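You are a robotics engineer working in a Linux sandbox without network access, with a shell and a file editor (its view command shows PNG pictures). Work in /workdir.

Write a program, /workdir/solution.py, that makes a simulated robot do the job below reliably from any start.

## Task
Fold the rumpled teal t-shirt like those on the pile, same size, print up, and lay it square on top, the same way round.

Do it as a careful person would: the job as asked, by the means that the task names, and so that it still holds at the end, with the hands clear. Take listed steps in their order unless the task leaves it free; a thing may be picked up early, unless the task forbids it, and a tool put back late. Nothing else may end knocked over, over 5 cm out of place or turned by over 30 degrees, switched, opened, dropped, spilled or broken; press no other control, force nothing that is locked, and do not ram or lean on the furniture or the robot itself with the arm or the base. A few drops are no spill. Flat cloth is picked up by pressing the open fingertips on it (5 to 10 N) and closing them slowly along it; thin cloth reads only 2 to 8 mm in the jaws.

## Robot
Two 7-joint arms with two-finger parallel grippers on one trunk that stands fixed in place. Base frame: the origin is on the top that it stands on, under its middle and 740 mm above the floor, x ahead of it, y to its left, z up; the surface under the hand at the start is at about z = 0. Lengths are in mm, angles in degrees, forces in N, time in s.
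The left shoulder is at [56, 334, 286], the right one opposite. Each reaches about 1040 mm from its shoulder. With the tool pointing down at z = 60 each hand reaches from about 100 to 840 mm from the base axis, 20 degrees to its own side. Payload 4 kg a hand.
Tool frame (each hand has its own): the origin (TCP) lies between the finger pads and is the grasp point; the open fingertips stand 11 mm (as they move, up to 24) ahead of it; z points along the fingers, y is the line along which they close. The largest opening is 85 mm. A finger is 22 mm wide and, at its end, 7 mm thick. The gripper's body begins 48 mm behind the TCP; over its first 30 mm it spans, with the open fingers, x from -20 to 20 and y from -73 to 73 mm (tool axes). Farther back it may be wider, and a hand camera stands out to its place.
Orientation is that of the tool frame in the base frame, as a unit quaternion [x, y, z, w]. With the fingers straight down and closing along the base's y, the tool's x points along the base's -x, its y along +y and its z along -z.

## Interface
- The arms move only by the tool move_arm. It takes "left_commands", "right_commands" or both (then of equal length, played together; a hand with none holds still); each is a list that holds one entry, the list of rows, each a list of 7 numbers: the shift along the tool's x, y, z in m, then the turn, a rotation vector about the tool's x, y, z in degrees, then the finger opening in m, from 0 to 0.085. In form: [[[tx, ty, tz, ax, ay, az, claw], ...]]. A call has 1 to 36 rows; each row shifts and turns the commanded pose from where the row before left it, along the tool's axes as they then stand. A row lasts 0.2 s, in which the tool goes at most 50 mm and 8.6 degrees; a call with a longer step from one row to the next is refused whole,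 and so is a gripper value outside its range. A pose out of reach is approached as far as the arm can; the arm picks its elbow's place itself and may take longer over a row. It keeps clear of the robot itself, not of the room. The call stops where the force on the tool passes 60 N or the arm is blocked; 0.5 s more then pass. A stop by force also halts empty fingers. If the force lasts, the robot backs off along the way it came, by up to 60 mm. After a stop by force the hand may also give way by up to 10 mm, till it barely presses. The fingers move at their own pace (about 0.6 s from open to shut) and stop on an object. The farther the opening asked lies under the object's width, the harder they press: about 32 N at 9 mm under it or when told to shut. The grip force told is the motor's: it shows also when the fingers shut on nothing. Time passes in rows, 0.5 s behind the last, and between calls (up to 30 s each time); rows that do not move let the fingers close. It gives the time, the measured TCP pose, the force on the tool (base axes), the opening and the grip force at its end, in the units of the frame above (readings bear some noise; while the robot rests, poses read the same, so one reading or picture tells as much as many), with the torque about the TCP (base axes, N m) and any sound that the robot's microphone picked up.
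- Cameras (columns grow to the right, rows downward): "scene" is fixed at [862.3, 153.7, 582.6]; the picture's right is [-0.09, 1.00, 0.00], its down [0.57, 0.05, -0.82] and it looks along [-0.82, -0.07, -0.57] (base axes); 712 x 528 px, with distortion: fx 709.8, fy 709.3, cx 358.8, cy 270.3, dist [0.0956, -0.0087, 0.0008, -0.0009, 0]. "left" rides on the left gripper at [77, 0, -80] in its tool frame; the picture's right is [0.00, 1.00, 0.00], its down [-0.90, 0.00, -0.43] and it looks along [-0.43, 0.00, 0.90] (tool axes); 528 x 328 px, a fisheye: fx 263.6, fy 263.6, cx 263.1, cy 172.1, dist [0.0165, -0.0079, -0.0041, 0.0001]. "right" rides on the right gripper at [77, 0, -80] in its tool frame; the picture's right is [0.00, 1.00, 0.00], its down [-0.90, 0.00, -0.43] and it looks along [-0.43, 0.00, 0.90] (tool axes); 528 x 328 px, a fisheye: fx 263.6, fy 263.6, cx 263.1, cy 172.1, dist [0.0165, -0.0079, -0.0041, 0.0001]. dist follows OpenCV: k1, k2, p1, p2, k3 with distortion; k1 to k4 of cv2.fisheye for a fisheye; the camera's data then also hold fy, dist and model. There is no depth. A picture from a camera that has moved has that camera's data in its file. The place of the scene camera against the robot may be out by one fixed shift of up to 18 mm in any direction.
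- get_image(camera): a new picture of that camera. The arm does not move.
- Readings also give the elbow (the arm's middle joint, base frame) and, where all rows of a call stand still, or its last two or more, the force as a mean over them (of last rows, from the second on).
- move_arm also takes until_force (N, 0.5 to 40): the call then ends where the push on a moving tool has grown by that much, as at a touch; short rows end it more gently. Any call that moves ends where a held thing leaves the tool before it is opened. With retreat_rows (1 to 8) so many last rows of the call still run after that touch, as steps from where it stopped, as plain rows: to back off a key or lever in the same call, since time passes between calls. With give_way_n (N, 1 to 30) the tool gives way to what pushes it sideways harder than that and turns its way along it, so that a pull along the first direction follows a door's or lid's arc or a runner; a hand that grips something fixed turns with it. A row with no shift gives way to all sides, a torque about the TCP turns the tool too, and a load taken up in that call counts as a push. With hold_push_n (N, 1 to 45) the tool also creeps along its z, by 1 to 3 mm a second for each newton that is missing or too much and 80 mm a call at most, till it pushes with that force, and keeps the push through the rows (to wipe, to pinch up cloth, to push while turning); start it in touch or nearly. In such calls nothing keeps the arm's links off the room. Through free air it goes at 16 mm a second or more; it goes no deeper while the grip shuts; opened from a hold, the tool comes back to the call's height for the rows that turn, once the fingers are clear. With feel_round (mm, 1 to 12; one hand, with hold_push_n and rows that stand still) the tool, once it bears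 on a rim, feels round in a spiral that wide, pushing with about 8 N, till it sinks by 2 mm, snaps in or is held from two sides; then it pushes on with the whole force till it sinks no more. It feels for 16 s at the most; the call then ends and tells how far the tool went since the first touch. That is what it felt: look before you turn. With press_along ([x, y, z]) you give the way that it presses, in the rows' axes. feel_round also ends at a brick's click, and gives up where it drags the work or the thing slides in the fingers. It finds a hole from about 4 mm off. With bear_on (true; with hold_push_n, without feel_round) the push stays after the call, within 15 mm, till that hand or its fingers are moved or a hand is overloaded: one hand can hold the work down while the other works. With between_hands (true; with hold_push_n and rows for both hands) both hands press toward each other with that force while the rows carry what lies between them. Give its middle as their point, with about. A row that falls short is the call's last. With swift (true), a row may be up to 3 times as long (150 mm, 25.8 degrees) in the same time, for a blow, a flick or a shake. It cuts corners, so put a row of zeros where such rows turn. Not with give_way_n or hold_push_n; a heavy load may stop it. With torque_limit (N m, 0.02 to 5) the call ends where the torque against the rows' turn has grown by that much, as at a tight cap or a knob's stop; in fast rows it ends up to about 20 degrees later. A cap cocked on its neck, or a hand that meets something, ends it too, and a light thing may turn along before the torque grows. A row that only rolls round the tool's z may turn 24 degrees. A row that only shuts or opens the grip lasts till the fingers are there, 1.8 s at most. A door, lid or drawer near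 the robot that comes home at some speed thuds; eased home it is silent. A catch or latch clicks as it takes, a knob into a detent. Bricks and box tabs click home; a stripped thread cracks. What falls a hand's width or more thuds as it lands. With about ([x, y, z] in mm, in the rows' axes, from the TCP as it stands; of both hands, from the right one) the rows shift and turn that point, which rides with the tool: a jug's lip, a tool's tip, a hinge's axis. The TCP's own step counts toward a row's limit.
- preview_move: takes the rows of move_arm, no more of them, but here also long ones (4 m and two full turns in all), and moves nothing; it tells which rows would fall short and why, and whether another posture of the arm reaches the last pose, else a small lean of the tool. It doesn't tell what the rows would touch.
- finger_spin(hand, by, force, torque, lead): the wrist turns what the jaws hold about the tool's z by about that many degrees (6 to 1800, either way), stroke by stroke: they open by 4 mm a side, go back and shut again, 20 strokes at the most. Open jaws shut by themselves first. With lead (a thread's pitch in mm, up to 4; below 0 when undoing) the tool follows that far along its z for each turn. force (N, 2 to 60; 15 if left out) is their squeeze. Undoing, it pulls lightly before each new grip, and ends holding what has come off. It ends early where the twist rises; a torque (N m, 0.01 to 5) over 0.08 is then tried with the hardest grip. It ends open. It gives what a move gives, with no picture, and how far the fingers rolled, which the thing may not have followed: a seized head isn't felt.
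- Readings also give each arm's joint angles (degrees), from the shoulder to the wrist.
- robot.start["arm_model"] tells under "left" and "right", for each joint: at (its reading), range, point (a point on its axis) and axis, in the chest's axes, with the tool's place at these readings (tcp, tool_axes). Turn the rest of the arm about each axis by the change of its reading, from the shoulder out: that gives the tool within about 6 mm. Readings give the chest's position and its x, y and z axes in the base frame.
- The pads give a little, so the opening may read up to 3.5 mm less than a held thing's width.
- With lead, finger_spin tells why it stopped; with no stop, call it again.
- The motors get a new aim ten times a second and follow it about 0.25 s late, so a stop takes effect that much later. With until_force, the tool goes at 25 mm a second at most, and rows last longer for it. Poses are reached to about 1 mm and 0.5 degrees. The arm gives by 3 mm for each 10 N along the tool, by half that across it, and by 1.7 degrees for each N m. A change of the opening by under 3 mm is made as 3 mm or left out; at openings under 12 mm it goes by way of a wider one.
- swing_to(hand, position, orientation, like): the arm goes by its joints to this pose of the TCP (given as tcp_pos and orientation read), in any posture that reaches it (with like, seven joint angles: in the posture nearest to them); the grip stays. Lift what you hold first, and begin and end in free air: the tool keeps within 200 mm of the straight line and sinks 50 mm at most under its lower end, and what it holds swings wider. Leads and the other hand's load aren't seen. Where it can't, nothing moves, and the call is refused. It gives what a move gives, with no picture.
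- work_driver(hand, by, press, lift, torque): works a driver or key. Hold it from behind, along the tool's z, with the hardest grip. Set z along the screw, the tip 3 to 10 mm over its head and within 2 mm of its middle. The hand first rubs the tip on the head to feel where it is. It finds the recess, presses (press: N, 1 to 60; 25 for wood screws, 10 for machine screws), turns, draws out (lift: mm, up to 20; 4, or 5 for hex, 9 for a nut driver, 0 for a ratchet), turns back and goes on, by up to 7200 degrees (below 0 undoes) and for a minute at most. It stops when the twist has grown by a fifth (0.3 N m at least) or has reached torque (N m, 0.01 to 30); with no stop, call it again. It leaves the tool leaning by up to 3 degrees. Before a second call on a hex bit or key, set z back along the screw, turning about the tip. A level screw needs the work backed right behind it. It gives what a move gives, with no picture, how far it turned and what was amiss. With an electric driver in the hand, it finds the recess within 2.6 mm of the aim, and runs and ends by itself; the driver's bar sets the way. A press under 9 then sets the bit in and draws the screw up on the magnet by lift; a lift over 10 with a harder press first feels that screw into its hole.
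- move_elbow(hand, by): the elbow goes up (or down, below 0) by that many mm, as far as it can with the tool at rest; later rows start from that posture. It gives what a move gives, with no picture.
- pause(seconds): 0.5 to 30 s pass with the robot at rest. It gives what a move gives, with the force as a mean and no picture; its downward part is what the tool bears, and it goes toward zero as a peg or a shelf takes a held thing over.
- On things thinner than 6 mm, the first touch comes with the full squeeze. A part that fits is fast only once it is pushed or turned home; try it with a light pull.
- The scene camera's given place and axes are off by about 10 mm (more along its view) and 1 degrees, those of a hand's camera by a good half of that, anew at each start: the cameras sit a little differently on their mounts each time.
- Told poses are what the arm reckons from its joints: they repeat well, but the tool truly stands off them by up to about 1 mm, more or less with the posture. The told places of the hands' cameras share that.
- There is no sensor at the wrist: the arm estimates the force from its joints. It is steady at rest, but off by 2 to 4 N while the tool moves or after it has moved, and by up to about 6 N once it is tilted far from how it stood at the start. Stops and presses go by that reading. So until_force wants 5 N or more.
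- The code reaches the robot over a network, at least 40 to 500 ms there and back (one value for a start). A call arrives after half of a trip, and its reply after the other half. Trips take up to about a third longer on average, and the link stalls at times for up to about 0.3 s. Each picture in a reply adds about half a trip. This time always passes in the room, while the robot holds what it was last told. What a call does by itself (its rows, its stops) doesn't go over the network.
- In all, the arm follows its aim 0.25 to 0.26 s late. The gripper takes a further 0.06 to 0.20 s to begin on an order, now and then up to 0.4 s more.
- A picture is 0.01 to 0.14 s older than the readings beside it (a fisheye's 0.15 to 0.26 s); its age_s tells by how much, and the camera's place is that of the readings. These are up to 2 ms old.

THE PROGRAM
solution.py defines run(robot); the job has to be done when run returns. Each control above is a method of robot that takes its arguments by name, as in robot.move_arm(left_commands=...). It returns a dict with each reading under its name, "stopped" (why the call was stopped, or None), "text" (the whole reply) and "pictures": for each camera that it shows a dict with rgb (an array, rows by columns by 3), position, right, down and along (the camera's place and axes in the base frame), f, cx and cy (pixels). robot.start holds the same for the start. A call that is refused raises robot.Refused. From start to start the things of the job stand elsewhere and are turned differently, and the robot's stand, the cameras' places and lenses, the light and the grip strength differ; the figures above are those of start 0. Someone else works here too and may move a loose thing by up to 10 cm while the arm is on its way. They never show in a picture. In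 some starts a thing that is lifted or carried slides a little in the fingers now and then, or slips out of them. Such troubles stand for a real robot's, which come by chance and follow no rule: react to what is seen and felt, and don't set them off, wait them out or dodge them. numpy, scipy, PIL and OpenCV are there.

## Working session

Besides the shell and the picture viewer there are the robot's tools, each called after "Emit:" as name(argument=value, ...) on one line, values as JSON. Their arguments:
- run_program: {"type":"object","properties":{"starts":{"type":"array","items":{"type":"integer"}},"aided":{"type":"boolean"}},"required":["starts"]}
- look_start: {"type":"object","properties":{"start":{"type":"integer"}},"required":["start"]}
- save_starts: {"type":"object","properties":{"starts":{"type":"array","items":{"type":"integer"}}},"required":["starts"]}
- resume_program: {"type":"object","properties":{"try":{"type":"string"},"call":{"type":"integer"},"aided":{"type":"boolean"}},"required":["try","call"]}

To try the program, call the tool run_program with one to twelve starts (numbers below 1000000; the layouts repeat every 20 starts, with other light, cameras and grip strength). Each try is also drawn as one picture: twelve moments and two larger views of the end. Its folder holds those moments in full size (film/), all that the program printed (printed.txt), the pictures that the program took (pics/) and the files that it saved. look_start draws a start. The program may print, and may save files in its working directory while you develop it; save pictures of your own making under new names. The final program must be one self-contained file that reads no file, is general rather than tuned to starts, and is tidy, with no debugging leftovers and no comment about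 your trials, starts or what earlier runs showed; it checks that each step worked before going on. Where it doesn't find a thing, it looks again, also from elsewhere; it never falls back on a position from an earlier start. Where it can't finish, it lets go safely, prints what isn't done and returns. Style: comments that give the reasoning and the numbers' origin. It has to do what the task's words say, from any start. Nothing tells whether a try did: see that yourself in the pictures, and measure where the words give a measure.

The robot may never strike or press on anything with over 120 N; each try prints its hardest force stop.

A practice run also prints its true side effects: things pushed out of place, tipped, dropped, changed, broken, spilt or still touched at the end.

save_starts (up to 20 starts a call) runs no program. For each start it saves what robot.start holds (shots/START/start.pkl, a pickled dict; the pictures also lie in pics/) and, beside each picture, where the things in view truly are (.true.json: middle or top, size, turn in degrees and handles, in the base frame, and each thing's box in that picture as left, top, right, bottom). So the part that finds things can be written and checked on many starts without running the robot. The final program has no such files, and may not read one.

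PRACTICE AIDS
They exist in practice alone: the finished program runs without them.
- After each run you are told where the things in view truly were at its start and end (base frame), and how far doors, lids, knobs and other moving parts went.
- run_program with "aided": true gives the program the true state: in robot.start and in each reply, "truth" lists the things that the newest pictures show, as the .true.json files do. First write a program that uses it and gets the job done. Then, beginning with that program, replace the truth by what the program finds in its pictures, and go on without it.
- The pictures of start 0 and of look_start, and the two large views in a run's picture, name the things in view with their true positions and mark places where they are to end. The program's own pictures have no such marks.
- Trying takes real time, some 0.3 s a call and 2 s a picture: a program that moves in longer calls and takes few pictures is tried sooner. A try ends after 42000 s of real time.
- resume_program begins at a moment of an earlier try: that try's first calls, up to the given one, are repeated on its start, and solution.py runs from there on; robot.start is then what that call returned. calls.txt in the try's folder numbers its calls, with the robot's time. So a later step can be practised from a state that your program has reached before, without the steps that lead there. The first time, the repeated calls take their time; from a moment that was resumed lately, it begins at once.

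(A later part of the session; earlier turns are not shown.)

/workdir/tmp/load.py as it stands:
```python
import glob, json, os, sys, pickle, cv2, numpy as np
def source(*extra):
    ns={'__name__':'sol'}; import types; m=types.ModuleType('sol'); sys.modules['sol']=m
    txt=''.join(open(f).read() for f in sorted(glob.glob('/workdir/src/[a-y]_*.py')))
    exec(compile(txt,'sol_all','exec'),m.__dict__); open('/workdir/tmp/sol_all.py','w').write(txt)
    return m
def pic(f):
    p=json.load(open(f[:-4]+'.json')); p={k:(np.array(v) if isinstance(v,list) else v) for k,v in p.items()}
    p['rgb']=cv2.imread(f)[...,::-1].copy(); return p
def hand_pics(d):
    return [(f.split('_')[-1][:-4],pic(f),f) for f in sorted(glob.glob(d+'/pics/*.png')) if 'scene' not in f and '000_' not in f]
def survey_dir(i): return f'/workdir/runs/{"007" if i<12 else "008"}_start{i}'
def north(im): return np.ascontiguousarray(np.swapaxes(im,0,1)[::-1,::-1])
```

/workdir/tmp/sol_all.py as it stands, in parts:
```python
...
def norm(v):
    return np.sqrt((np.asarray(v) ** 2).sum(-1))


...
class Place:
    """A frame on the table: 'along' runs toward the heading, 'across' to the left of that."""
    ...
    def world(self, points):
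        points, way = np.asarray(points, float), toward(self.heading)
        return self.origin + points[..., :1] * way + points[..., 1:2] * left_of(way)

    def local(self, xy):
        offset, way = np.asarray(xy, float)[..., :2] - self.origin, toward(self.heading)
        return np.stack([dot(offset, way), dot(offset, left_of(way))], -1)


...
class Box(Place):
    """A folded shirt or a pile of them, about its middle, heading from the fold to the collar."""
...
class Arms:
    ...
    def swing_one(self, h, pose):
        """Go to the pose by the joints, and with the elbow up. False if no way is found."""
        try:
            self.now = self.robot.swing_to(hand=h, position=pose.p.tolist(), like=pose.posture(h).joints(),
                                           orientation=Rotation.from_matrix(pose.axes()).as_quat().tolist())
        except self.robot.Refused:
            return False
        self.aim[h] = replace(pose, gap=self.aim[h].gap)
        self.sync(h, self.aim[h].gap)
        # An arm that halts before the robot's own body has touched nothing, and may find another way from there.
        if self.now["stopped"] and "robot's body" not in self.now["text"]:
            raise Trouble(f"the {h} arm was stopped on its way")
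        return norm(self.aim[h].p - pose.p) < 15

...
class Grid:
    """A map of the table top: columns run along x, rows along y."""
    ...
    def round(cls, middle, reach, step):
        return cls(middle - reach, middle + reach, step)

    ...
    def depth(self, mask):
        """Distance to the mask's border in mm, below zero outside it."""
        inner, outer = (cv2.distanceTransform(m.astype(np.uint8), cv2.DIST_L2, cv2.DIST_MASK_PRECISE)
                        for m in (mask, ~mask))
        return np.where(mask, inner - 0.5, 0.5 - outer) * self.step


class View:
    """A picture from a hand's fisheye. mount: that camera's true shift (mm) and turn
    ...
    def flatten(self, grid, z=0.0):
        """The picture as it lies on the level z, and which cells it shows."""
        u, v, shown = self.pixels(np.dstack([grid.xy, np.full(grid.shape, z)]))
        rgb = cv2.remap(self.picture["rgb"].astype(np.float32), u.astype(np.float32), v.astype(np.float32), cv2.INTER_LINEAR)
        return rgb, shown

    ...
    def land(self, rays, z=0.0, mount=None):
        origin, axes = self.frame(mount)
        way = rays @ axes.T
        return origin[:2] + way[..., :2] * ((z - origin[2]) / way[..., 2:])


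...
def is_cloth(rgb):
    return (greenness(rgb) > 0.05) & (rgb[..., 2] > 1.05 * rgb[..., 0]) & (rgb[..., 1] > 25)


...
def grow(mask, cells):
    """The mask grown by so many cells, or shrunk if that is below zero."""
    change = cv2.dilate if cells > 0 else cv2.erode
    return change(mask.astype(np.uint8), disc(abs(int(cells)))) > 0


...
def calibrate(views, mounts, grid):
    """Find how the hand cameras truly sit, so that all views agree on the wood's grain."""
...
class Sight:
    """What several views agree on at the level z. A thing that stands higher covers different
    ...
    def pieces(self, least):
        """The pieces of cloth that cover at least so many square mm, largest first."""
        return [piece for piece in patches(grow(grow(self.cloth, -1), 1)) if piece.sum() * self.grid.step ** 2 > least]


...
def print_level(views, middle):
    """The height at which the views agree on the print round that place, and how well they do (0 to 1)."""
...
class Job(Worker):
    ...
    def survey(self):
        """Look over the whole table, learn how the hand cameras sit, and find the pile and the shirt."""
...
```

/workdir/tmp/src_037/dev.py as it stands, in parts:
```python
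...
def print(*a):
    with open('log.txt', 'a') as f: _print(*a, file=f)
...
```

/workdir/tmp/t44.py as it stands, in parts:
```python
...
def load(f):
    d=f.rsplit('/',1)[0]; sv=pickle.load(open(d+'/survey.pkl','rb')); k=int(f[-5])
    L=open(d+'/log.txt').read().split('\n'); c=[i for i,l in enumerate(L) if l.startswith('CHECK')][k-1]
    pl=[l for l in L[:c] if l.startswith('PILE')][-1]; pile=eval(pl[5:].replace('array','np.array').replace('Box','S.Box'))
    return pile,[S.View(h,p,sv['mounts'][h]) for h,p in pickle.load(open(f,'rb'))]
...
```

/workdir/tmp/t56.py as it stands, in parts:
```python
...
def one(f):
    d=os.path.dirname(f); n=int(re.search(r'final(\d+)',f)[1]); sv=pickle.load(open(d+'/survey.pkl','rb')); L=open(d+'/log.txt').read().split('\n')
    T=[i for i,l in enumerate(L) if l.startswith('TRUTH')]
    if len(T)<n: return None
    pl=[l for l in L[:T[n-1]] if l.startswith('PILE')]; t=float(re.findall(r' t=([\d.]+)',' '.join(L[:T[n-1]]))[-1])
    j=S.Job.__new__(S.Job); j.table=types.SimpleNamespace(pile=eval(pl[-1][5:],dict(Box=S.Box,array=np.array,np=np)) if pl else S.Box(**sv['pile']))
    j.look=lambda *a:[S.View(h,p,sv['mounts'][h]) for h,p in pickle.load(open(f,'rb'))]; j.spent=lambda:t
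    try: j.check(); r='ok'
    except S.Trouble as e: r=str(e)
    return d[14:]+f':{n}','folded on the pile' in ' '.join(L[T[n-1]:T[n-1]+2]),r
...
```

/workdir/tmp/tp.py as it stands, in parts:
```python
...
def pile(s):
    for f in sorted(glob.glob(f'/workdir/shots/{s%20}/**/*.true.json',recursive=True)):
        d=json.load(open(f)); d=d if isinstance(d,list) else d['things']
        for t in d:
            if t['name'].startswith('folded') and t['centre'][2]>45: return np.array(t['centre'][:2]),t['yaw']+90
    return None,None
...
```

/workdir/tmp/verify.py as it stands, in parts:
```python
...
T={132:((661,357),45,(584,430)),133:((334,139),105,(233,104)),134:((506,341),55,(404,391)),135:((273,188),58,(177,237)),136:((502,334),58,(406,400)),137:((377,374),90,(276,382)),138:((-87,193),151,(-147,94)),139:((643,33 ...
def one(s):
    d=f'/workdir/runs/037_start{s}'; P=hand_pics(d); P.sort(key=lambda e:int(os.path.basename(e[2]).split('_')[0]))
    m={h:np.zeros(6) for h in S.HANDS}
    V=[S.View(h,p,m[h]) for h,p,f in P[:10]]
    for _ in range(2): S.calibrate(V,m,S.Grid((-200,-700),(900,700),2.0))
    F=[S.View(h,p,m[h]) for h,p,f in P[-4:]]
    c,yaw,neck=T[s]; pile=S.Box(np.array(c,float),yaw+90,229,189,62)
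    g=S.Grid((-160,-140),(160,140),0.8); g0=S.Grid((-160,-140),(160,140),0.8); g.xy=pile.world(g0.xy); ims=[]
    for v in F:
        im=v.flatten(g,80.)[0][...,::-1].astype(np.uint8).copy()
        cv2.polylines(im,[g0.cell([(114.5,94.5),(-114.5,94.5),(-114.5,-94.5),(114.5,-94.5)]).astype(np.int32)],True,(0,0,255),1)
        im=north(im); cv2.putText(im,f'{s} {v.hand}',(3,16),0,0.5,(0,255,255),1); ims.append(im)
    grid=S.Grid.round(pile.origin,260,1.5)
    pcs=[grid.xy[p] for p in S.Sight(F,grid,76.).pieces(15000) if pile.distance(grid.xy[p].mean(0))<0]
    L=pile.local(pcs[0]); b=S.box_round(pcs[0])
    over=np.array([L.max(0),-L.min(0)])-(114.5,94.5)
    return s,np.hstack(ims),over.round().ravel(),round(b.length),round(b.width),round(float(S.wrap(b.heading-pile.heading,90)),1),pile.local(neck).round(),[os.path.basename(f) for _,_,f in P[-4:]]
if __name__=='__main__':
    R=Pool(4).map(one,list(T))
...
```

```bash
cd /workdir; cat src/g_ways.py src/e_shirt.py
```

```text
# ---------------------------------------------------------------- the ways of the fingertips

def fold_grips(picks, ends, height, **how):
    """An edge goes over on an arc that is flatter than a half circle, so that it doesn't pull on the fold."""
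    angle, grips = np.linspace(0, np.pi, 11), []
    for pick, end in zip(picks, ends):
        xy = pick + (end - pick) * ((1 - np.cos(angle)) / 2)[:, None]
        z = 0.375 * norm(end - pick) * np.sin(angle) + height * np.minimum(1, angle / 1.2)
        grips.append(Grip(at(xy, z), np.full(len(angle), bearing(pick - end)), **how))
    return either_hand(grips)


def rub_grips(starts, ends, heights):
    """Shut fingertips slide in straight lines. How deep they aim sets how hard they press."""
    out = np.full(5, bearing(starts[0] - starts[1]))
    return either_hand([Grip(at(np.linspace(start, end, 5), z), out + 90, 45.0, 110.0, gap=0.0, wipe=0.0) for start, end, z in zip(starts, ends, heights)])


def clear_of_columns(xy):
    """The nearest place where an arm can hold its hand high: not over its own column."""
    for foot in FOOT.values():
        xy = xy + unit(xy - foot) * excess(300 - norm(xy - foot))
    return xy


def transit(start, end, top):
    """The points at which hanging cloth is carried from one place to another, at that height or above."""
    if min(start[0], end[0]) > -60:
        return at([clear_of_columns(np.maximum((start + end) / 2, (220, -np.inf)))], top)
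    # What stands behind the robot is reached round the mast, through the middle of the gap between it and a column.
    turns = np.clip(np.linspace(bearing(start), bearing(end), 8)[1:-1], -125, 125)
    return at(toward(turns) * (162 + 1.4 * excess(90 - np.abs(turns)))[:, None], top)


def lay_grips(bites, middle, ends, travel, hang, drag, base=0.0, floor=0.0, height=10.0, slack=15.0, **how):
    """Peel the cloth off the table till it hangs free, and lay it down again while travelling on, so that it
    trails out flat behind the hands. bites: (place, bearing of the edge); middle: of the cloth as it lies;
    ends: where the fingertips let go; hang: the cloth's length below them; drag: how far its end is to slide;
    base and floor: the levels from which it is taken and on which it is laid."""
    picks, ends, way = np.array([bite[0] for bite in bites]), np.array(ends), toward(travel)
    first, last = picks.mean(0), ends.mean(0)
    # A hand that ends farther on has more cloth under it, and rides higher by as much.
    lead = (ends - last) @ way
    top, start = hang + max(base, floor) + 25, last - way * (hang + drag)
    peak = first + unit(middle - first) * min(norm(middle - first), 0.5 * hang)
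    peak = clear_of_columns(peak + unit(start - peak) * min(norm(start - peak), 40))
    peel = np.array([(0, 0, 0), (0.15, 0.28, 0), (0.45, 0.58, 0.1), (0.8, 0.85, 0.3), (1, 1, 0.5)])
    carried = np.vstack([transit(peak, start, top), at(start, top)])
    # The cloth is paid out straight down as the hands go on.
    down = np.array([(0.08, 0.9), (0.3, 0.72), (0.55, 0.5), (0.78, 0.28), (0.93, 0.12), (1, 0)])
    centre = np.vstack([at(first + (peak - first) * peel[:, :1], base + (top - base) * peel[:, 1]), carried,
                        at(start + (last - start) * down[:, :1], floor + height + (hang - height) * down[:, 1])])
    rest = len(centre) - len(down) - 1
    turned, raised = (np.pad(begun, (0, len(centre) - len(begun)), constant_values=1) for begun in ([*peel[:, 2], 0.8], peel[:, 1]))
    landed = np.pad(np.pi / 2 * down[:, 0] ** 2, (rest + 1, 0))
    tilt = at(np.sin(landed)[:, None] * way, np.cos(landed) * raised)
    choices = []
    for hands in itertools.permutations(HANDS, len(bites)):
        if len(bites) == 1:
            turn, half, line = wrap(travel - bites[0][1], 180) * turned, np.zeros(len(turned)), 0.0
        else:
            # The line from the right hand to the left one turns the way round on which the arms don't cross.
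            before, after = (SIDE[hands[0]] * (pair[0] - pair[1]) for pair in (picks, ends - lead[:, None] * way))
            line = 90 + wrap(bearing(before) - 90)
            turn = (90 + wrap(bearing(after) - 90) - line) * turned
            half = (norm(before) + (norm(after) - norm(before)) * turned) / 2
        choices.append({h: Grip(centre + at(SIDE[h] * half[:, None] * toward(line + turn), 0.0) + ahead * tilt, out + turn, slack, rest=rest, **how)
                        for h, (_, out), ahead in zip(hands, bites, lead)})
    return choices


def mirror(point, a, b):
    across = left_of(unit(b - a))
    return point - 2 * ((point - a) @ across) * across


def strokes(cloth, ridge, across, covered):
    """Ways to pull a ridge flat, best first: one hand pins the cloth on one side of it, and the other draws the edge on its far side
    outward. A pleat holds up to 40 mm of cloth; once it is out, the lighter finger slides.
    covered: the cells under a flap, where a finger would only shift the flap."""
    outward = bearing(ridge - cloth.middle)
    options = []
    for way in across + np.array([0, 20, -20, 180, 200, 160]):
        ahead, behind = (cloth.run(ridge, s * toward(way)) - 22 for s in (1, -1))
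        behind = min(behind, max(100, 220 - ahead))
        points = ridge + np.outer([ahead, -behind, ahead + 45, -behind], toward(way))
        if ahead > 0 and behind > 20 and ahead + behind > 150 and not cloth.grid.read(covered * 1.0, points[:2]).any():
            # Strokes that fan out from the middle gather no cloth between them.
            options.append((ahead + abs(wrap(way - across, 180)) + abs(wrap(way - outward)), rub_grips(points[:2], points[2:], (0.5, -3.0))))
    return [choices for _, choices in sorted(options, key=lambda option: option[0])]


def slides(outline, place, site):
    """Ways to draw a flat shape from one place to another by two spots on its leading side, best first."""
    points, normals = trace(outline, 20.0)
    spots = points - 28 * normals
    spots = spots[spatial.distance.cdist(spots, points).min(1) > 24]
    starts, ends = place.world(spots), site.world(spots)
    way = unit((ends - starts).mean(0))
    # The two hands need 130 mm between them.
    crowded = np.where(spatial.distance.cdist(starts, starts) < 130, np.inf, 0.0)
    for fan in (0.7, 0.35, 1.5):
        leads = np.add.outer(*(starts @ (way + s * fan * left_of(way)) for s in (1, -1))) - crowded
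        pair = list(np.unravel_index(np.argmax(leads), leads.shape))
        yield rub_grips(starts[pair], ends[pair], (0.5, 0.5))


class Pattern:
    """The folds that bring the flat shirt to the size of those on the pile, in the shirt's own frame."""
    # The two hands hold the strip this far from its middle, where the flaps are.
    SPREAD = np.array([67.0, -67.0])

    def __init__(self, pile):
        # The flaps ease outward while the shirt is carried, so the hem end is folded narrower, to hide under the chest.
        self.half_top, self.half_hem = pile.width / 2 + 1, pile.width / 2 - 8
        # Where along the shirt the hem comes to lie: the thick cross fold takes up 3 mm. It must stay short of the shoulders.
        self.hem = min(2 * (LENGTH - pile.length - 3), 398.0)
        self.length = LENGTH - self.hem / 2 - 3

    def crease(self, side):
        return np.array([0, side * self.half_hem]), np.array([LENGTH, side * self.half_top])

    def beyond(self, points, side):
        return side * points[:, 1] > np.interp(points[:, 0], (0, LENGTH), (self.half_hem, self.half_top))

    def outline(self, sides):
        """The outline with these sides folded in."""
        points = trace(OUTLINE, 4.0)[0]
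        for side in sides:
            points = points[~self.beyond(points, side)]
        return points

    def flap(self, side):
        """What that side covers once it is folded in."""
        points = self.outline([])
        return np.array([mirror(point, *self.crease(side)) for point in points[self.beyond(points, side)]])

    def side_picks(self, side):
        return (np.array([SLEEVE_TIP, HEM_CORNER]) + SIDE_INSETS) * (1, side)

    def side_fold(self, place, side, picks):
        return fold_grips(picks, [place.world(mirror(place.local(pick), *self.crease(side))) for pick in picks], 13.0)

    def lay(self, bites, deeper, middle, site, to, tuck, gap):
        """Trail the shirt out by a sleeve and a hem corner, pinched so much deeper than usual, which end on the side 'to' of the site.
        With tuck, that side never comes down beyond its crease: the hands turn back and fold it in."""
        ends = self.side_picks(to) - np.outer(deeper, (0, to))
        hang, travel = SLEEVE_TIP[1] + abs(ends[:, 1].mean()) + 10, site.heading + 90 * to
        if not tuck:
            return lay_grips(bites, middle, site.world(ends), travel, hang, drag=60.0, gap=gap, wipe=12.0)
        # They turn 130 mm up. The cloth then slants down at about 50 degrees, and so lags 60 mm behind;
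        # it also hangs some 18 mm toward the hem.
        lays = lay_grips(bites, middle, site.world(ends + (9, 60 * to)), travel, hang - 20, drag=100.0, gap=gap)
        return [{h: replace(grip, way=np.vstack([grip.way[:-2], fold[h].way[5:]]), out=np.pad(grip.out, (0, 4), "edge")) for h, grip in lay.items()}
                for lay, fold in zip(lays, self.side_fold(site, to, site.world(ends - (9, 0))))]

    def hem_fold(self, place, fit=None):
        """fit: the strip as it is seen; without it, as it should be."""
        spread, begins, tucks = self.SPREAD, np.zeros(2), 0.0
        if fit is not None:
            line = np.linspace(-40, 40, 5)
            edge = np.polyfit(line, [fit.end(across, -1) for across in line], 1)
            # A finger that stands half off the strip's side gathers nothing.
            spread = spread + np.clip(np.clip(spread, *fit.span(edge[1] + INSET) + (18, -18)) - spread, -12, 12)
            begins = np.array([fit.end(across, -1) for across in spread])
            # A hem that is merely askew pulls straight when it is lifted. Where a corner is turned in, the pinch
            # lies deeper in the cloth, and has to stop short by as much.
            tucks = excess(begins - np.polyval(edge, spread))
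        return fold_grips(place.world(np.column_stack([begins + INSET, spread])),
                          place.world(np.column_stack([np.full(2, self.hem - INSET) - tucks, spread])), 22.0, skew=25.0, gap=36.0, wipe=0.0)

    def packet(self, place):
        return Box(place.world((LENGTH - self.length / 2, 0)), place.heading, self.length, 2 * self.half_top, 20.0)

    def carry(self, packet, pile, misses=0):
        """The packet is taken by its fold, which leaves the collar uncreased. Trailed onto the pile from beyond its collar end,
        it comes to lie print up."""
        # The inner plies turn back short of the outer one. A deep pinch clamps them too, so that no flap opens while it hangs.
        # Bent the other way at the release and stroked out, the fold ends some 8 mm nearer to the fingers than it began.
        inset, drag, shift, how = 38.0 + 7 * min(misses, 2), 50.0, 8.0, dict(wring=14.0)
        if pile.origin[0] < 60:
            # Among the robot's posts there is room neither for a long way nor for opening the jaws wide.
            inset, drag, shift, how = 52.0, 22.0, 3.0, dict(wring=30.0, loose=0.35)
        local, gap = np.column_stack([np.full(2, inset - packet.length / 2), self.SPREAD]), inset + 20
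        ends = pile.world(local * (1, -1) - (shift, 0))
        # The inner finger stands on 12 mm of cloth, and the outer one has to reach the table.
        return lay_grips([(pick, packet.heading + 180) for pick in packet.world(local)], packet.world((-packet.length / 4, 0)), ends,
                         pile.heading + 180, hang=packet.length - inset, drag=drag, floor=pile.top, height=20.0, slack=8.0,
                         skew=20.0, gap=gap, wipe=0.0, cant=np.degrees(12.0 / gap), **how)


# ---------------------------------------------------------------- the shirt's outline

# Half the outline of the shirt lying flat, in mm along it from the hem and across from its middle:
# hem corner, armpit, the cuff's two corners, shoulder, the collar's side, back of the neck.
HALF_OUTLINE = np.array([(0, 0), (0, 155), (246, 157), (238, 197), (311, 250), (380, 135), (422, 53), (413, 0)], float)
OUTLINE = np.vstack([HALF_OUTLINE[:-1] * (1, -1), HALF_OUTLINE[:0:-1]])
HEM_CORNER, SLEEVE_TIP, LENGTH, PRINT_LENGTH = HALF_OUTLINE[1], HALF_OUTLINE[4], 422.0, 104.0
# The inner finger is set down this far inside an edge: enough for a firm hold, little enough to lie flat again.
INSET = 24.0
SIDE_INSETS = np.array([(-4, -INSET), (15, -INSET)])


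def trace(polygon, step):
    """Evenly spaced points round a counter-clockwise polygon, and the outward direction at each."""
    loop = np.vstack([polygon, polygon[:1]])
    run = np.concatenate([[0], np.cumsum(norm(np.diff(loop, axis=0)))])

    def sample(shift):
        return np.stack([np.interp(np.arange(0, run[-1], step) + shift, run, c, period=run[-1]) for c in loop.T], -1)
    return sample(0), -left_of(unit(sample(10) - sample(-10)))


class Cloth:
    """The shirt as it is seen lying on the table."""

    def __init__(self, sight, mask):
        self.sight, self.grid, self.mask = sight, sight.grid, mask
        self.points, self.ink = self.grid.xy[mask], self.grid.xy[mask & sight.ink]
        self.middle, self.area = self.points.mean(0), len(self.points) * self.grid.step ** 2
        border = max(cv2.findContours(mask.astype(np.uint8), cv2.RETR_EXTERNAL, cv2.CHAIN_APPROX_NONE)[0], key=len)
        border = self.grid.place(border[:, 0])
        border = ndimage.gaussian_filter1d(border[::-1], 1.5, axis=0, mode="wrap")
        self.edge, self.normal = trace(border, 3.0)
        # The border runs through the outermost cells' middles.
        self.edge += self.normal * self.grid.step / 2
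        self.tree = spatial.cKDTree(np.column_stack([self.edge, 22 * self.normal]))

    def ends(self):
        """The two points of the outline that lie farthest apart."""
        apart = norm(self.edge[:, None] - self.edge)
        return self.edge[list(np.unravel_index(np.argmax(apart), apart.shape))]

    def outermost(self, way, near=None, within=60.0):
        """The outline's point that lies farthest in that direction, of those near a place."""
        edge = self.edge if near is None else self.edge[norm(self.edge - near) < max(within, norm(self.edge - near).min() + 10)]
        return edge[np.argmax(edge @ way)]

    def within(self, spot):
        """The nearest place where a finger is wholly on the cloth."""
        inner = self.grid.xy[grow(self.mask, -round(FINGER_HALF_WIDTH / self.grid.step))]
        return inner[np.argmin(norm(inner - spot))] if len(inner) else spot

    def run(self, spot, way):
        """How far the cloth goes on from that spot in that direction."""
        steps = np.arange(0.0, 600, 2)
        return steps[np.argmin(self.grid.read(self.mask * 1.0, spot + steps[:, None] * way) > 0.5)]

    def bite(self, corner, misses):
        """Where to pinch that corner, farther in after pinches that came up empty, and the bearing in which it points."""
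        inward = unit(self.points[norm(self.points - corner) < 45].mean(0) - corner)
        return self.within(corner + inward * (INSET + 8 * min(misses, 2))), float(bearing(-inward))

    def askew(self, facing):
        """By how many degrees the straight edge that faces about that way is turned off it."""
        off = wrap(bearing(self.normal) - facing)
        edge = self.edge[np.abs(off) < 25]
        if len(edge) < 20:
            return 45.0
        along, across = Place(self.middle, facing).local(edge).T
        return -np.degrees(np.arctan(np.polyfit(across, along, 1)[0]))

    def fit(self, outline):
        """Where a shape lies of which at least a part shows in the outline. Best first."""
        points, normals = trace(outline, 10.0)
        centre, grid, guesses = points.mean(0), Grid.round(self.middle, 300, 10.0), []
        for heading in range(0, 360, 4):
            # Each pair of points that face the same way votes for a place.
            turn = Place(np.zeros(2), heading)
            i, j = np.nonzero(turn.world(normals) @ self.normal[::2].T > 0.97)
            votes = np.histogram2d(*grid.cell(self.edge[::2][j] - turn.world(points - centre)[i]).T, np.arange(61) - 0.5)[0]
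            votes = ndimage.gaussian_filter(votes, 1.0)
            for cell in np.argwhere((votes == ndimage.maximum_filter(votes, 7)) & (votes > 0.7 * votes.max())):
                guesses.append((votes[tuple(cell)], Place(grid.place(cell) - turn.world(centre), heading)))
        chosen = []
        for _, guess in sorted(guesses, key=lambda guess: -guess[0]):
            if len(chosen) < 24 and not any(abs(wrap(guess.heading - c.heading)) < 9 and norm(guess.world(centre) - c.world(centre)) < 30
                                            for c in chosen):
                chosen.append(guess)
        return sorted((Fit(self, outline, guess) for guess in chosen), key=lambda fit: -fit.score)


class Fit:
    """A shape laid over the cloth's outline, starting from a guess, and how well it agrees."""

    def __init__(self, cloth, outline, place):
        self.cloth = cloth
        points, normals = trace(outline, 6.0)
        for reach in (25, 20, 16, 13, 12, 12):
            here, facing = place.world(points), Place(np.zeros(2), place.heading).world(normals)
            apart, nearest = cloth.tree.query(np.column_stack([here, 22 * facing]))
            agrees = np.exp(-(apart / reach) ** 2)
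            pivot = here.mean(0)
            slopes = np.column_stack([facing, dot(left_of(here - pivot), facing) / 200])
            weighted = slopes.T * agrees
            step = np.linalg.solve(weighted @ slopes + 0.5 * np.eye(3), weighted @ dot(cloth.edge[nearest] - here, facing))
            turn = np.degrees(step[2] / 200)
            place = Place(Place(pivot + step[:2], turn).world(place.origin - pivot), place.heading + turn)
        self.place = place
        inside = cloth.grid.paint(place.world(outline))
        cell = cloth.grid.step ** 2
        self.stray = (cloth.mask & ~grow(inside, round(10 / cloth.grid.step))).sum() * cell
        self.bare = ~cloth.mask & grow(inside, -round(10 / cloth.grid.step))
        self.missing = self.bare.sum() * cell
        # The length of outline that agrees; cloth outside the shape counts against it.
        self.score = 6.0 * agrees.sum() - self.stray / 40

    def corner(self, spot, facing, within=60.0):
        """The cloth's outermost point near that spot of the shape and in that direction, both in the shape's frame."""
        return self.place.local(self.cloth.outermost(Place(np.zeros(2), self.place.heading).world(facing), self.place.world(spot), within))

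    def side_corners(self, side):
        return np.array([self.corner(SLEEVE_TIP * (1, side), (0.15, side), 90.0), self.corner(HEM_CORNER * (1, side), (-1, side))])

    def side_misfits(self, side):
        """How far the sleeve's tip and the hem's corner on that side are from where they belong."""
        return norm(self.side_corners(side) - np.array([SLEEVE_TIP, HEM_CORNER]) * (1, side))

    def side_picks(self, side):
        """Where to pinch those two."""
        return np.array([self.cloth.within(pick) for pick in self.place.world(self.side_corners(side) + SIDE_INSETS * (1, side))])

    def end(self, across, way):
        """How far along the cloth ends on that line, toward the collar (way 1) or the hem (-1)."""
        local = self.place.local(self.cloth.edge)
        return local[np.argmax(way * local[:, 0] - 10 * excess(np.abs(local[:, 1] - across) - 5)), 0]

    def span(self, along):
        """From where to where across the cloth goes on that line."""
        local = self.place.local(self.cloth.edge)
        off = 10 * excess(np.abs(local[:, 0] - along) - 5)
        return np.array([local[np.argmax(way * local[:, 1] - off), 1] for way in (-1, 1)])

    def hollow(self):
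        """By how much the cloth falls short of the shape at the most, a spot behind that edge, and the bearing in which it does."""
        bare = self.cloth.grid.xy[self.bare]
        short, nearest = spatial.cKDTree(self.cloth.edge).query(bare)
        worst = norm(bare - bare[np.argmax(short)]) < 60
        edge = self.cloth.edge[nearest[worst]]
        way = unit((bare[worst] - edge).sum(0))
        return short.max(), self.cloth.within(edge.mean(0) - 60 * way), bearing(way)

    def under(self, flaps):
        """The cells that these flaps cover."""
        return np.any([np.zeros_like(self.bare)] + [self.cloth.grid.paint(self.place.world(flap)) for flap in flaps], 0)

    def ridges(self, covered):
        """How much of the flat shirt's body, beside the covered cells, is lighter or darker than its surroundings by over
        4 percent, as slopes are; the middle of the worst ridge; and the direction across that."""
        grid, bands = self.cloth.grid, []

        def blur(image, mm):
            return cv2.GaussianBlur(image * 1.0, (0, 0), mm / grid.step)

        for view in self.cloth.sight.views:
            rgb, shown = view.flatten(grid, 4.0)
            part = grow(is_cloth(rgb) & shown, -5) & self.cloth.mask
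            fine, wide = (blur(np.log(rgb[..., 1] + 1) * part, mm) / (blur(part, mm) + 1e-6) for mm in (7, 30))
            bands.append(np.ma.array(fine - wide, mask=~part))
        band = np.ma.median(np.ma.stack(bands), 0).filled(0)
        # The sleeves' seams are dark too, and are left out.
        body = grid.paint(self.place.world([(15, -135), (230, -135), (260, -105), (385, -95), (385, 95), (260, 105), (230, 135), (15, 135)]))
        body &= ~grow(covered, round(22 / grid.step))
        down, right = (slope * (body & grow(self.cloth.mask, -7)) for slope in np.gradient(band))
        # Squared as complex numbers, the slopes on a ridge's two flanks add up.
        grain = blur(right ** 2 - down ** 2, 30) + 2j * blur(right * down, 30)
        worst = np.unravel_index(np.argmax(np.abs(grain)), grid.shape)
        return (np.abs(band) > 0.04)[body].sum() * grid.step ** 2, grid.xy[worst], np.degrees(np.angle(grain[worst])) / 2
```

```bash
cd /workdir; export OMP_NUM_THREADS=1; head -5 runs/037_start143/calls.txt; cat runs/037_start143/printed.txt runs/037_start135/printed.txt; cat > tmp/hist.py <<'EOF'
import sys, pickle, warnings; sys.path.insert(0,'/workdir/tmp')
from load import *
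S=source()
def num(f): return int(os.path.basename(f).split('_')[0])
def mounts(d):
    f='/workdir/tmp/mounts_'+os.path.basename(d)+'.pkl'
    if os.path.exists(f): return pickle.load(open(f,'rb'))
    fs=sorted([f for f in glob.glob(d+'/pics/*.png') if 'scene' not in f and num(f)>0],key=num)[:10]
    m={h:np.zeros(6) for h in S.HANDS}
    V=[S.View(h,pic(x),m[h]) for x in fs for h in [x.split('_')[-1][:-4]]]
    for _ in range(2): S.calibrate(V,m,S.Grid((-200,-700),(900,700),2.0))
    pickle.dump(m,open(f,'wb')); return m
def groups(d):
    fs=sorted([f for f in glob.glob(d+'/pics/*.png') if 'scene' not in f and num(f)>0],key=num)[10:]
    G=[]
    for f in fs:
        if G and len(G[-1])<4 and num(f)-num(G[-1][-1])<12: G[-1].append(f)
        else: G.append([f])
    return G
def views(d,g):
    m=mounts(d); return [S.View(h,pic(x),m[h]) for x in g for h in [x.split('_')[-1][:-4]]]
def aim(V):
    return np.mean([v.land(np.array([[0,-0.18,1.]]))[0] for v in V],0)
def ortho(V,g,z):
    ims=[]
    for v in V:
        rgb,sh=v.flatten(g,z); rgb[~sh]=np.nan; ims.append(rgb)
    with warnings.catch_warnings():
        warnings.simplefilter('ignore'); return np.nan_to_num(np.nanmedian(ims,0))[...,::-1].astype(np.uint8).copy()
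if __name__=='__main__':
    d='/workdir/runs/'+sys.argv[1]; G=groups(d); n=int(sys.argv[2]); ims=[]
    for g in G[-n:]:
        V=views(d,g); im=north(ortho(V,S.Grid.round(aim(V).round(),340,1.7),4)[:400,:400]); cv2.putText(im,str(num(g[0])),(3,16),0,0.6,(0,255,255),2); ims.append(im)
    ims+=[ims[0]*0]*(-len(ims)%4)
    cv2.imwrite('/workdir/tmp/'+sys.argv[3],np.vstack([np.hstack(ims[k:k+4]) for k in range(0,len(ims),4)]))
EOF
python3 tmp/hist.py 037_start143 8 h143.png; python3 tmp/hist.py 037_start135 8 h135.png
```

```text
1 7.8 s swing_to
2 15.5 s swing_to
3 17.3 s move_arm
4 17.5 s get_image
5 17.9 s get_image
The shirt lies folded on the pile.
a pinch came up short
the collar is not in the middle
a pinch came up short
the cloth slipped on the way
a pinch came up short
The shirt lies folded on the pile.
```

View /workdir/tmp/h143.png

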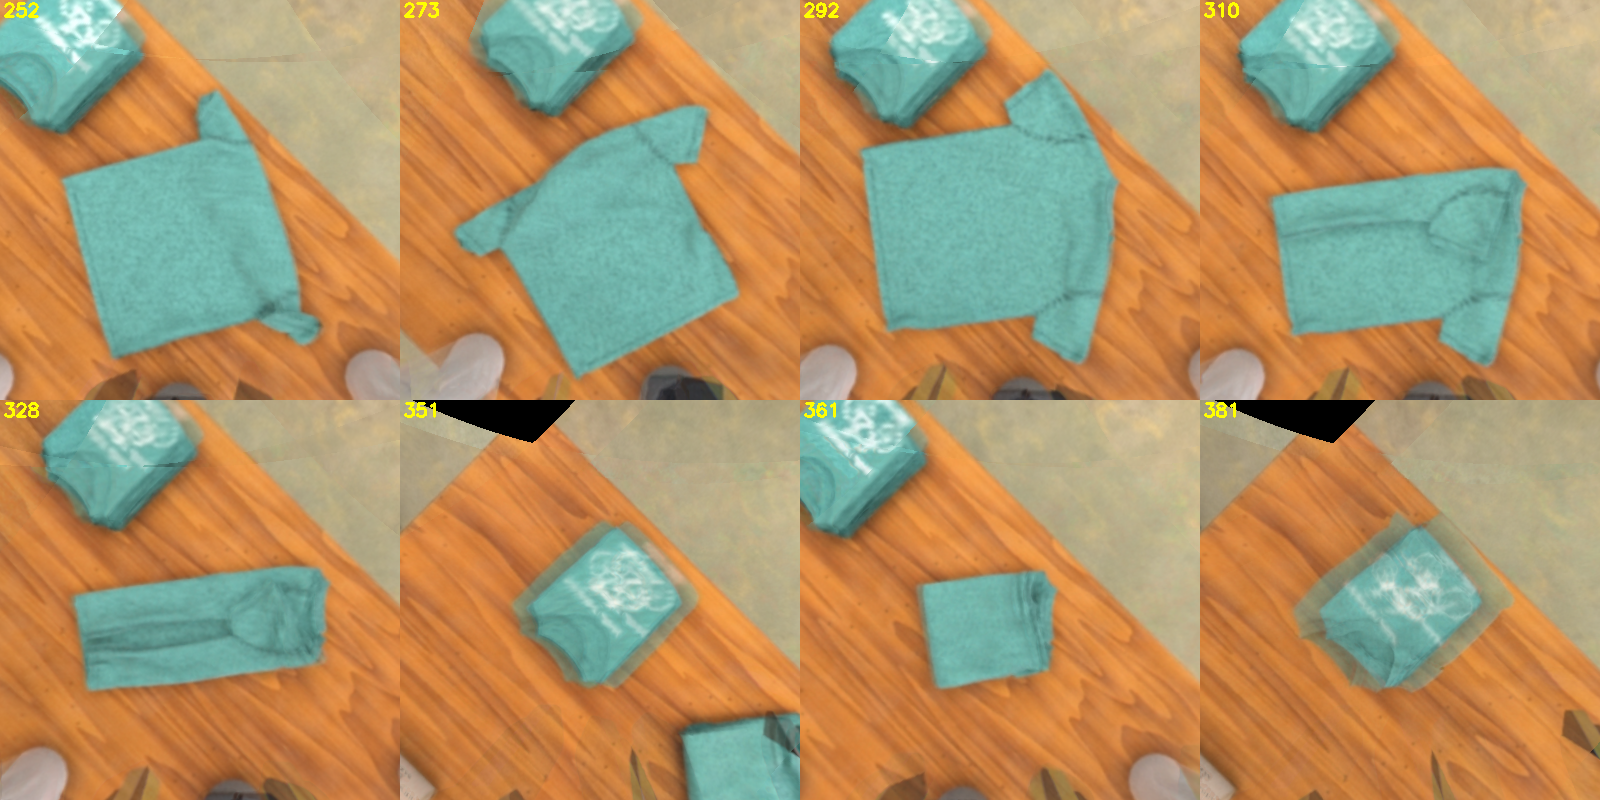

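View /workdir/tmp/h135.png

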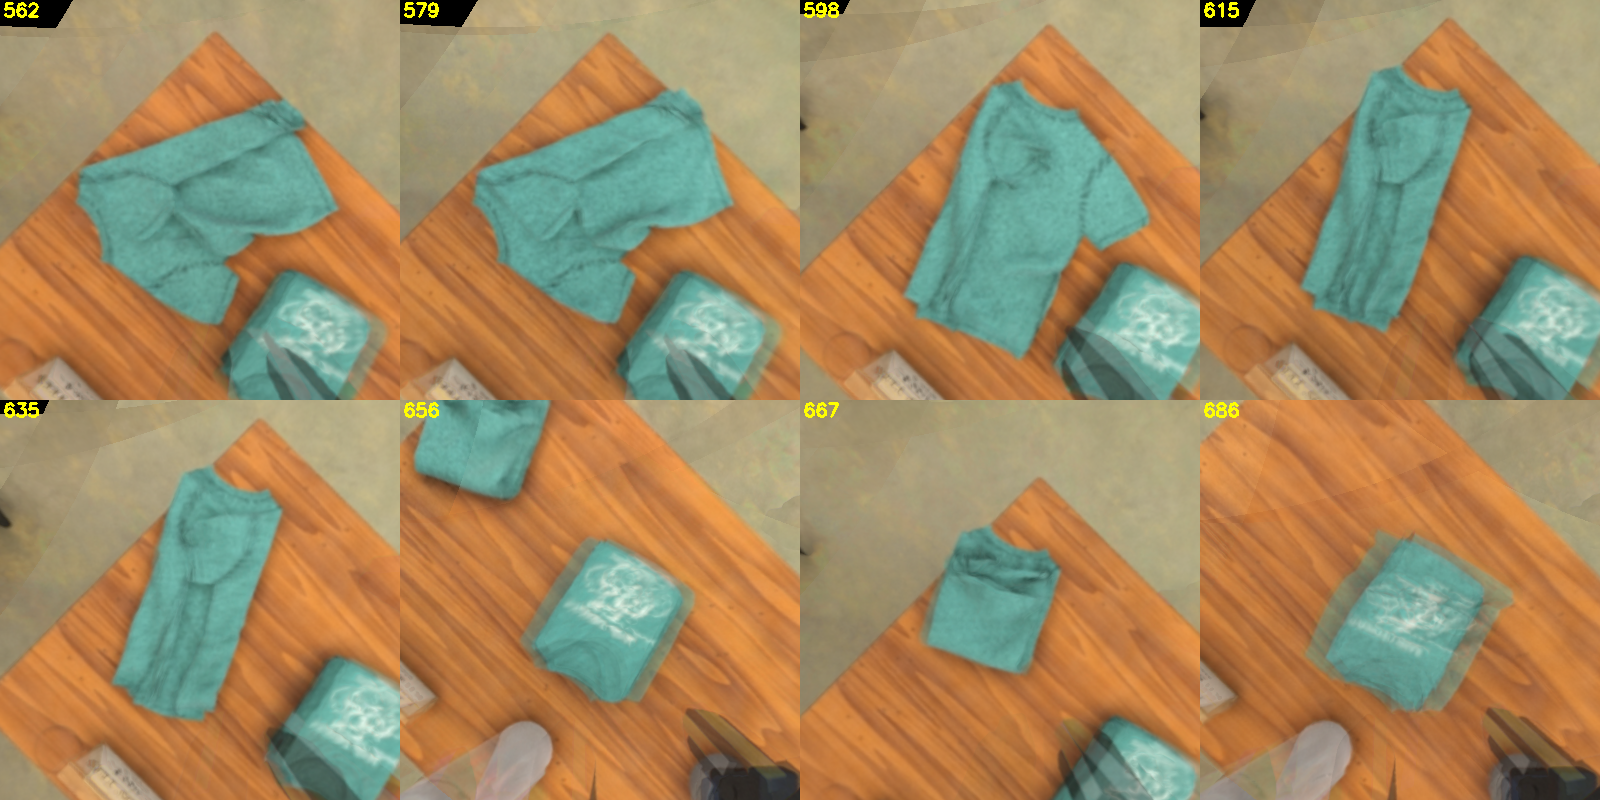

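```bash
cd /workdir; export OMP_NUM_THREADS=1; ls runs/*/final*.pkl | wc -l; ls runs/*/final*.pkl | cut -d/ -f2 | cut -c1-3 | uniq -c; for b in 030 031 032 033 034 035 036; do echo $b $(ls -d runs/${b}_* | wc -l) $(ls runs/${b}_*/pics 2>/dev/null| wc -l); done; df -h /workdir | tail -1
cat > tmp/lays.py <<'EOF'
from hist import *
from verify import T
from multiprocessing import Pool
def from037(s):
    d=f'/workdir/runs/037_start{s}'; c,yaw,_=T[s]; pile=dict(origin=np.array(c,float),heading=yaw+90.,length=229.,width=189.,top=62.); out=[]
    for g in groups(d):
        if len(g)<2: continue
        z=json.load(open(g[0][:-4]+'.json'))['position'][2]
        if abs(z-480)>15: continue
        V=views(d,g); lev,ag=S.print_level(V,pile['origin'])
        if lev>72: out.append((f'037_{s}_{num(g[0])}',pile,mounts(d),[(v.hand,v.picture) for v in V],lev,ag))
    return out
def frompkl(f):
    d=os.path.dirname(f)
    try: sv=pickle.load(open(d+'/survey.pkl','rb')); F=pickle.load(open(f,'rb'))
    except Exception as e: return []
    V=[S.View(h,p,sv['mounts'][h]) for h,p in F]; lev,ag=S.print_level(V,sv['pile']['origin'])
    return [(os.path.basename(d).replace('start','')+'_'+f[-5],sv['pile'],sv['mounts'],F,lev,ag)] if lev>70 and ag>0.55 else []
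if __name__=='__main__':
    P=Pool(2); R=sum(P.map(from037,list(T)),[])+sum(P.map(frompkl,sorted(glob.glob('/workdir/runs/*/final*.pkl'))),[])
    pickle.dump(R,open('/workdir/tmp/lays.pkl','wb'))
    print(len(R)); print([(r[0],r[4],round(r[5],2)) for r in R])
EOF
cd tmp; time python3 lays.py | sed 's/np.float64//g'
```

```text
80
      1 018
      1 019
      2 020
      1 021
     14 022
      1 023
     16 024
      3 025
     13 026
     10 028
     12 033
      6 036
030 2 0
031 2 0
032 2 0
033 12 0
034 12 0
035 6 215
036 12 2447
/dev/vda        252G  3.4G   78G   5% /
98
[('037_132_223', (90.0), 0.98), ('037_132_537', (92.0), 0.92), ('037_133_308', (88.0), 0.97), ('037_134_294', (90.0), 0.96), ('037_135_319', (90.0), 0.97), ('037_135_686', (88.0), 0.96), ('037_136_493', (84.0), 0.97), ('037_137_299', (86.0), 0.96), ('037_137_540', (90.0), 0.97), ('037_138_222', (88.0), 0.97), ('037_138_475', (90.0), 0.97), ('037_139_265', (84.0), 0.97), ('037_140_263', (88.0), 0.98), ('037_140_537', (90.0), 0.97), ('037_140_698', (88.0), 0.97), ('037_141_321', (82.0), 0.94), ('037_142_287', (86.0), 0.97), ('037_143_381', (88.0), 0.95), ('018_1_l', (88.0), 0.86), ('019_1_l', (82.0), 0.95), ('020_1_a', (90.0), 0.83), ('020_1_b', (88.0), 0.87), ('021_1_a', (86.0), 0.92), ('022_20_1', (86.0), 0.98), ('022_20_2', (86.0), 0.97), ('022_20_3', (86.0), 0.96), ('022_21_1', (90.0), 0.95), ('022_22_1', (82.0), 0.97), ('022_23_1', (88.0), 0.94), ('022_25_1', (82.0), 0.97), ('022_26_1', (84.0), 0.96), ('022_28_1', (90.0), 0.95), ('022_29_1', (84.0), 0.97), ('022_30_1', (84.0), 0.97), ('022_33_1', (86.0), 0.93), ('022_34_1', (84.0), 0.97), ('022_36_1', (92.0), 0.97), ('023_1_a', (94.0), 0.84), ('024_24_1', (82.0), 0.95), ('024_24_2', (86.0), 0.93), ('024_27_1', (90.0), 0.97), ('024_31_1', (88.0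), 0.96), ('024_32_1', (88.0), 0.97), ('024_32_2', (86.0), 0.92), ('024_32_3', (88.0), 0.95), ('024_37_1', (88.0), 0.97), ('024_37_2', (82.0), 0.98), ('024_39_1', (88.0), 0.97), ('024_39_2', (86.0), 0.96), ('024_40_1', (86.0), 0.97), ('024_41_1', (86.0), 0.97), ('024_42_1', (94.0), 0.96), ('024_50_1', (88.0), 0.97), ('024_53_1', (86.0), 0.97), ('025_1_a', (100.0), 0.73), ('025_1_b', (82.0), 0.85), ('025_1_c', (86.0), 0.84), ('026_43_1', (88.0), 0.97), ('026_44_1', (92.0), 0.97), ('026_45_1', (84.0), 0.97), ('026_46_1', (84.0), 0.97), ('026_47_1', (86.0), 0.96), ('026_48_1', (86.0), 0.97), ('026_49_1', (88.0), 0.97), ('026_49_2', (88.0), 0.96), ('026_52_1', (86.0), 0.95), ('026_54_1', (90.0), 0.97), ('026_56_1', (84.0), 0.98), ('026_62_1', (88.0), 0.94), ('026_62_2', (86.0), 0.96), ('028_102_1', (88.0), 0.96), ('028_57_1', (86.0), 0.98), ('028_61_1', (82.0), 0.97), ('028_65_1', (88.0), 0.95), ('028_73_1', (84.0), 0.98), ('028_75_1', (92.0), 0.94), ('028_82_1', (84.0), 0.95), ('028_82_2', (88.0), 0.96), ('028_95_1', (88.0), 0.93), ('028_95_2', (86.0), 0.95), ('033_38_1', (88.0), 0.93), ('033_38_2', (86.0), 0.94), ('033_58_1', (84.0), 0.96), ('033_59_1', (84.0), 0.97), ('033_60_1', (90.0), 0.96), ('033_63_1', (88.0), 0.96), ('033_64_1', (86.0), 0.97), ('033_66_1', (92.0), 0.95), ('033_67_1', (86.0), 0.97), ('033_78_1', (90.0), 0.98), ('033_78_2', (88.0), 0.98), ('033_98_1', (90.0), 0.97), ('036_255_1', (86.0), 0.96), ('036_275_1', (84.0), 0.94), ('036_355_1', (88.0), 0.95), ('036_395_1', (96.0), 0.92), ('036_415_1', (88.0), 0.96), ('036_435_1', (92.0), 0.97)]
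real	0m31.079s
user	0m57.460s
sys	0m1.638s
```

```bash
cd /workdir/tmp; export OMP_NUM_THREADS=1; cat > cr.py <<'EOF'
from hist import *
from scipy import ndimage
R=[r for r in pickle.load(open('/workdir/tmp/lays.pkl','rb')) if r[5]>0.9 and len(r[3])>=2]
def kernels(step,sa=2.0,sl=9.0):
    xy=S.Grid((-24,-24),(24.1,24.1),step).xy; K=[]
    for a in range(0,180,15):
        u,v=np.moveaxis(S.Place(np.zeros(2),a).local(xy),-1,0)
        n=np.exp(-u**2/2/sl**2-v**2/2/sa**2); w=np.exp(-u**2/2/sl**2-v**2/2/(3*sa)**2)
        K.append((n/n.sum()-w/w.sum()).astype(np.float32))
    return K
def measure(r):
    name,p,m,F,lev,ag=r; pile=S.Box(**p); V=[S.View(h,q,m[h]) for h,q in F]
    g0=S.Grid((-135,-120),(135,120),1.5); g=S.Grid((-135,-120),(135,120),1.5); g.xy=pile.world(g0.xy)
    sight=S.Sight(V,g,lev); ink=g0.xy[sight.ink]
    low,high=np.percentile(ink[:,0],(1,99)); along,across=ink[ink[:,0]>high-28].T; collar=across.mean()-65*np.polyfit(across,along,1)[0]
    piece=S.Sight(V,g,lev-8).pieces(15000)[0]; L=g0.xy[piece]; top=np.percentile(L[:,0],99.5)
    face=(g0.depth(piece)>16)&(S.norm((g0.xy-(top,collar))/(78,66))>1)
    K=kernels(1.5); maps=[]; ims=[]
    for v,ik in zip(V,sight.inks):
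        rgb,sh=v.flatten(g,lev); ims.append(rgb[...,::-1].astype(np.uint8).copy())
        part=(S.grow(S.is_cloth(rgb)&sh&~ik,-3)&face).astype(np.float32)
        lg=np.log(rgb[...,1]+1); base=cv2.GaussianBlur(lg*part,(0,0),6)/(cv2.GaussianBlur(part,(0,0),6)+1e-6)
        d=((lg-base)*part).astype(np.float32)
        maps.append(np.max([-cv2.filter2D(d,-1,k) for k in K],0)*part)
    return dict(name=name,len=high-low,gap=top-high,maps=maps,ims=ims,face=face,lens=[np.diff(np.percentile(g0.xy[k][:,0],(1,99)))[0] for k in sight.inks if k.sum()>300])
if __name__=='__main__':
    M=[measure(r) for r in R]
    for m in M: m['areas']=np.array([(a>0.025).sum()*2.25 for a in m['maps']]); m['score']=np.mean(m['areas'])
    M.sort(key=lambda m:-m['score']); tiles=[]
    for m in M:
        k=int(np.argmax(m['areas'])); im=cv2.resize(north(m['ims'][k]),None,fx=1.25,fy=1.25,interpolation=cv2.INTER_CUBIC)
        cv2.putText(im,m['name'],(2,11),0,0.4,(0,255,255),1); cv2.putText(im,f"{m['score']:.0f} L{m['len']:.0f}/{np.median(m['lens']):.0f} g{m['gap']:.0f}",(2,220),0,0.45,(255,255,255),1); tiles.append(im)
    tiles+=[tiles[0]*0]*(-len(tiles)%48)
    for j in range(0,len(tiles),48): cv2.imwrite(f'cr{j//48}.png',np.vstack([np.hstack(tiles[j+k:j+k+8]) for k in range(0,48,8)]))
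    print(len(M))
EOF
time python3 cr.py
```

```text
91
real	0m13.867s
user	0m13.090s
sys	0m0.845s
```

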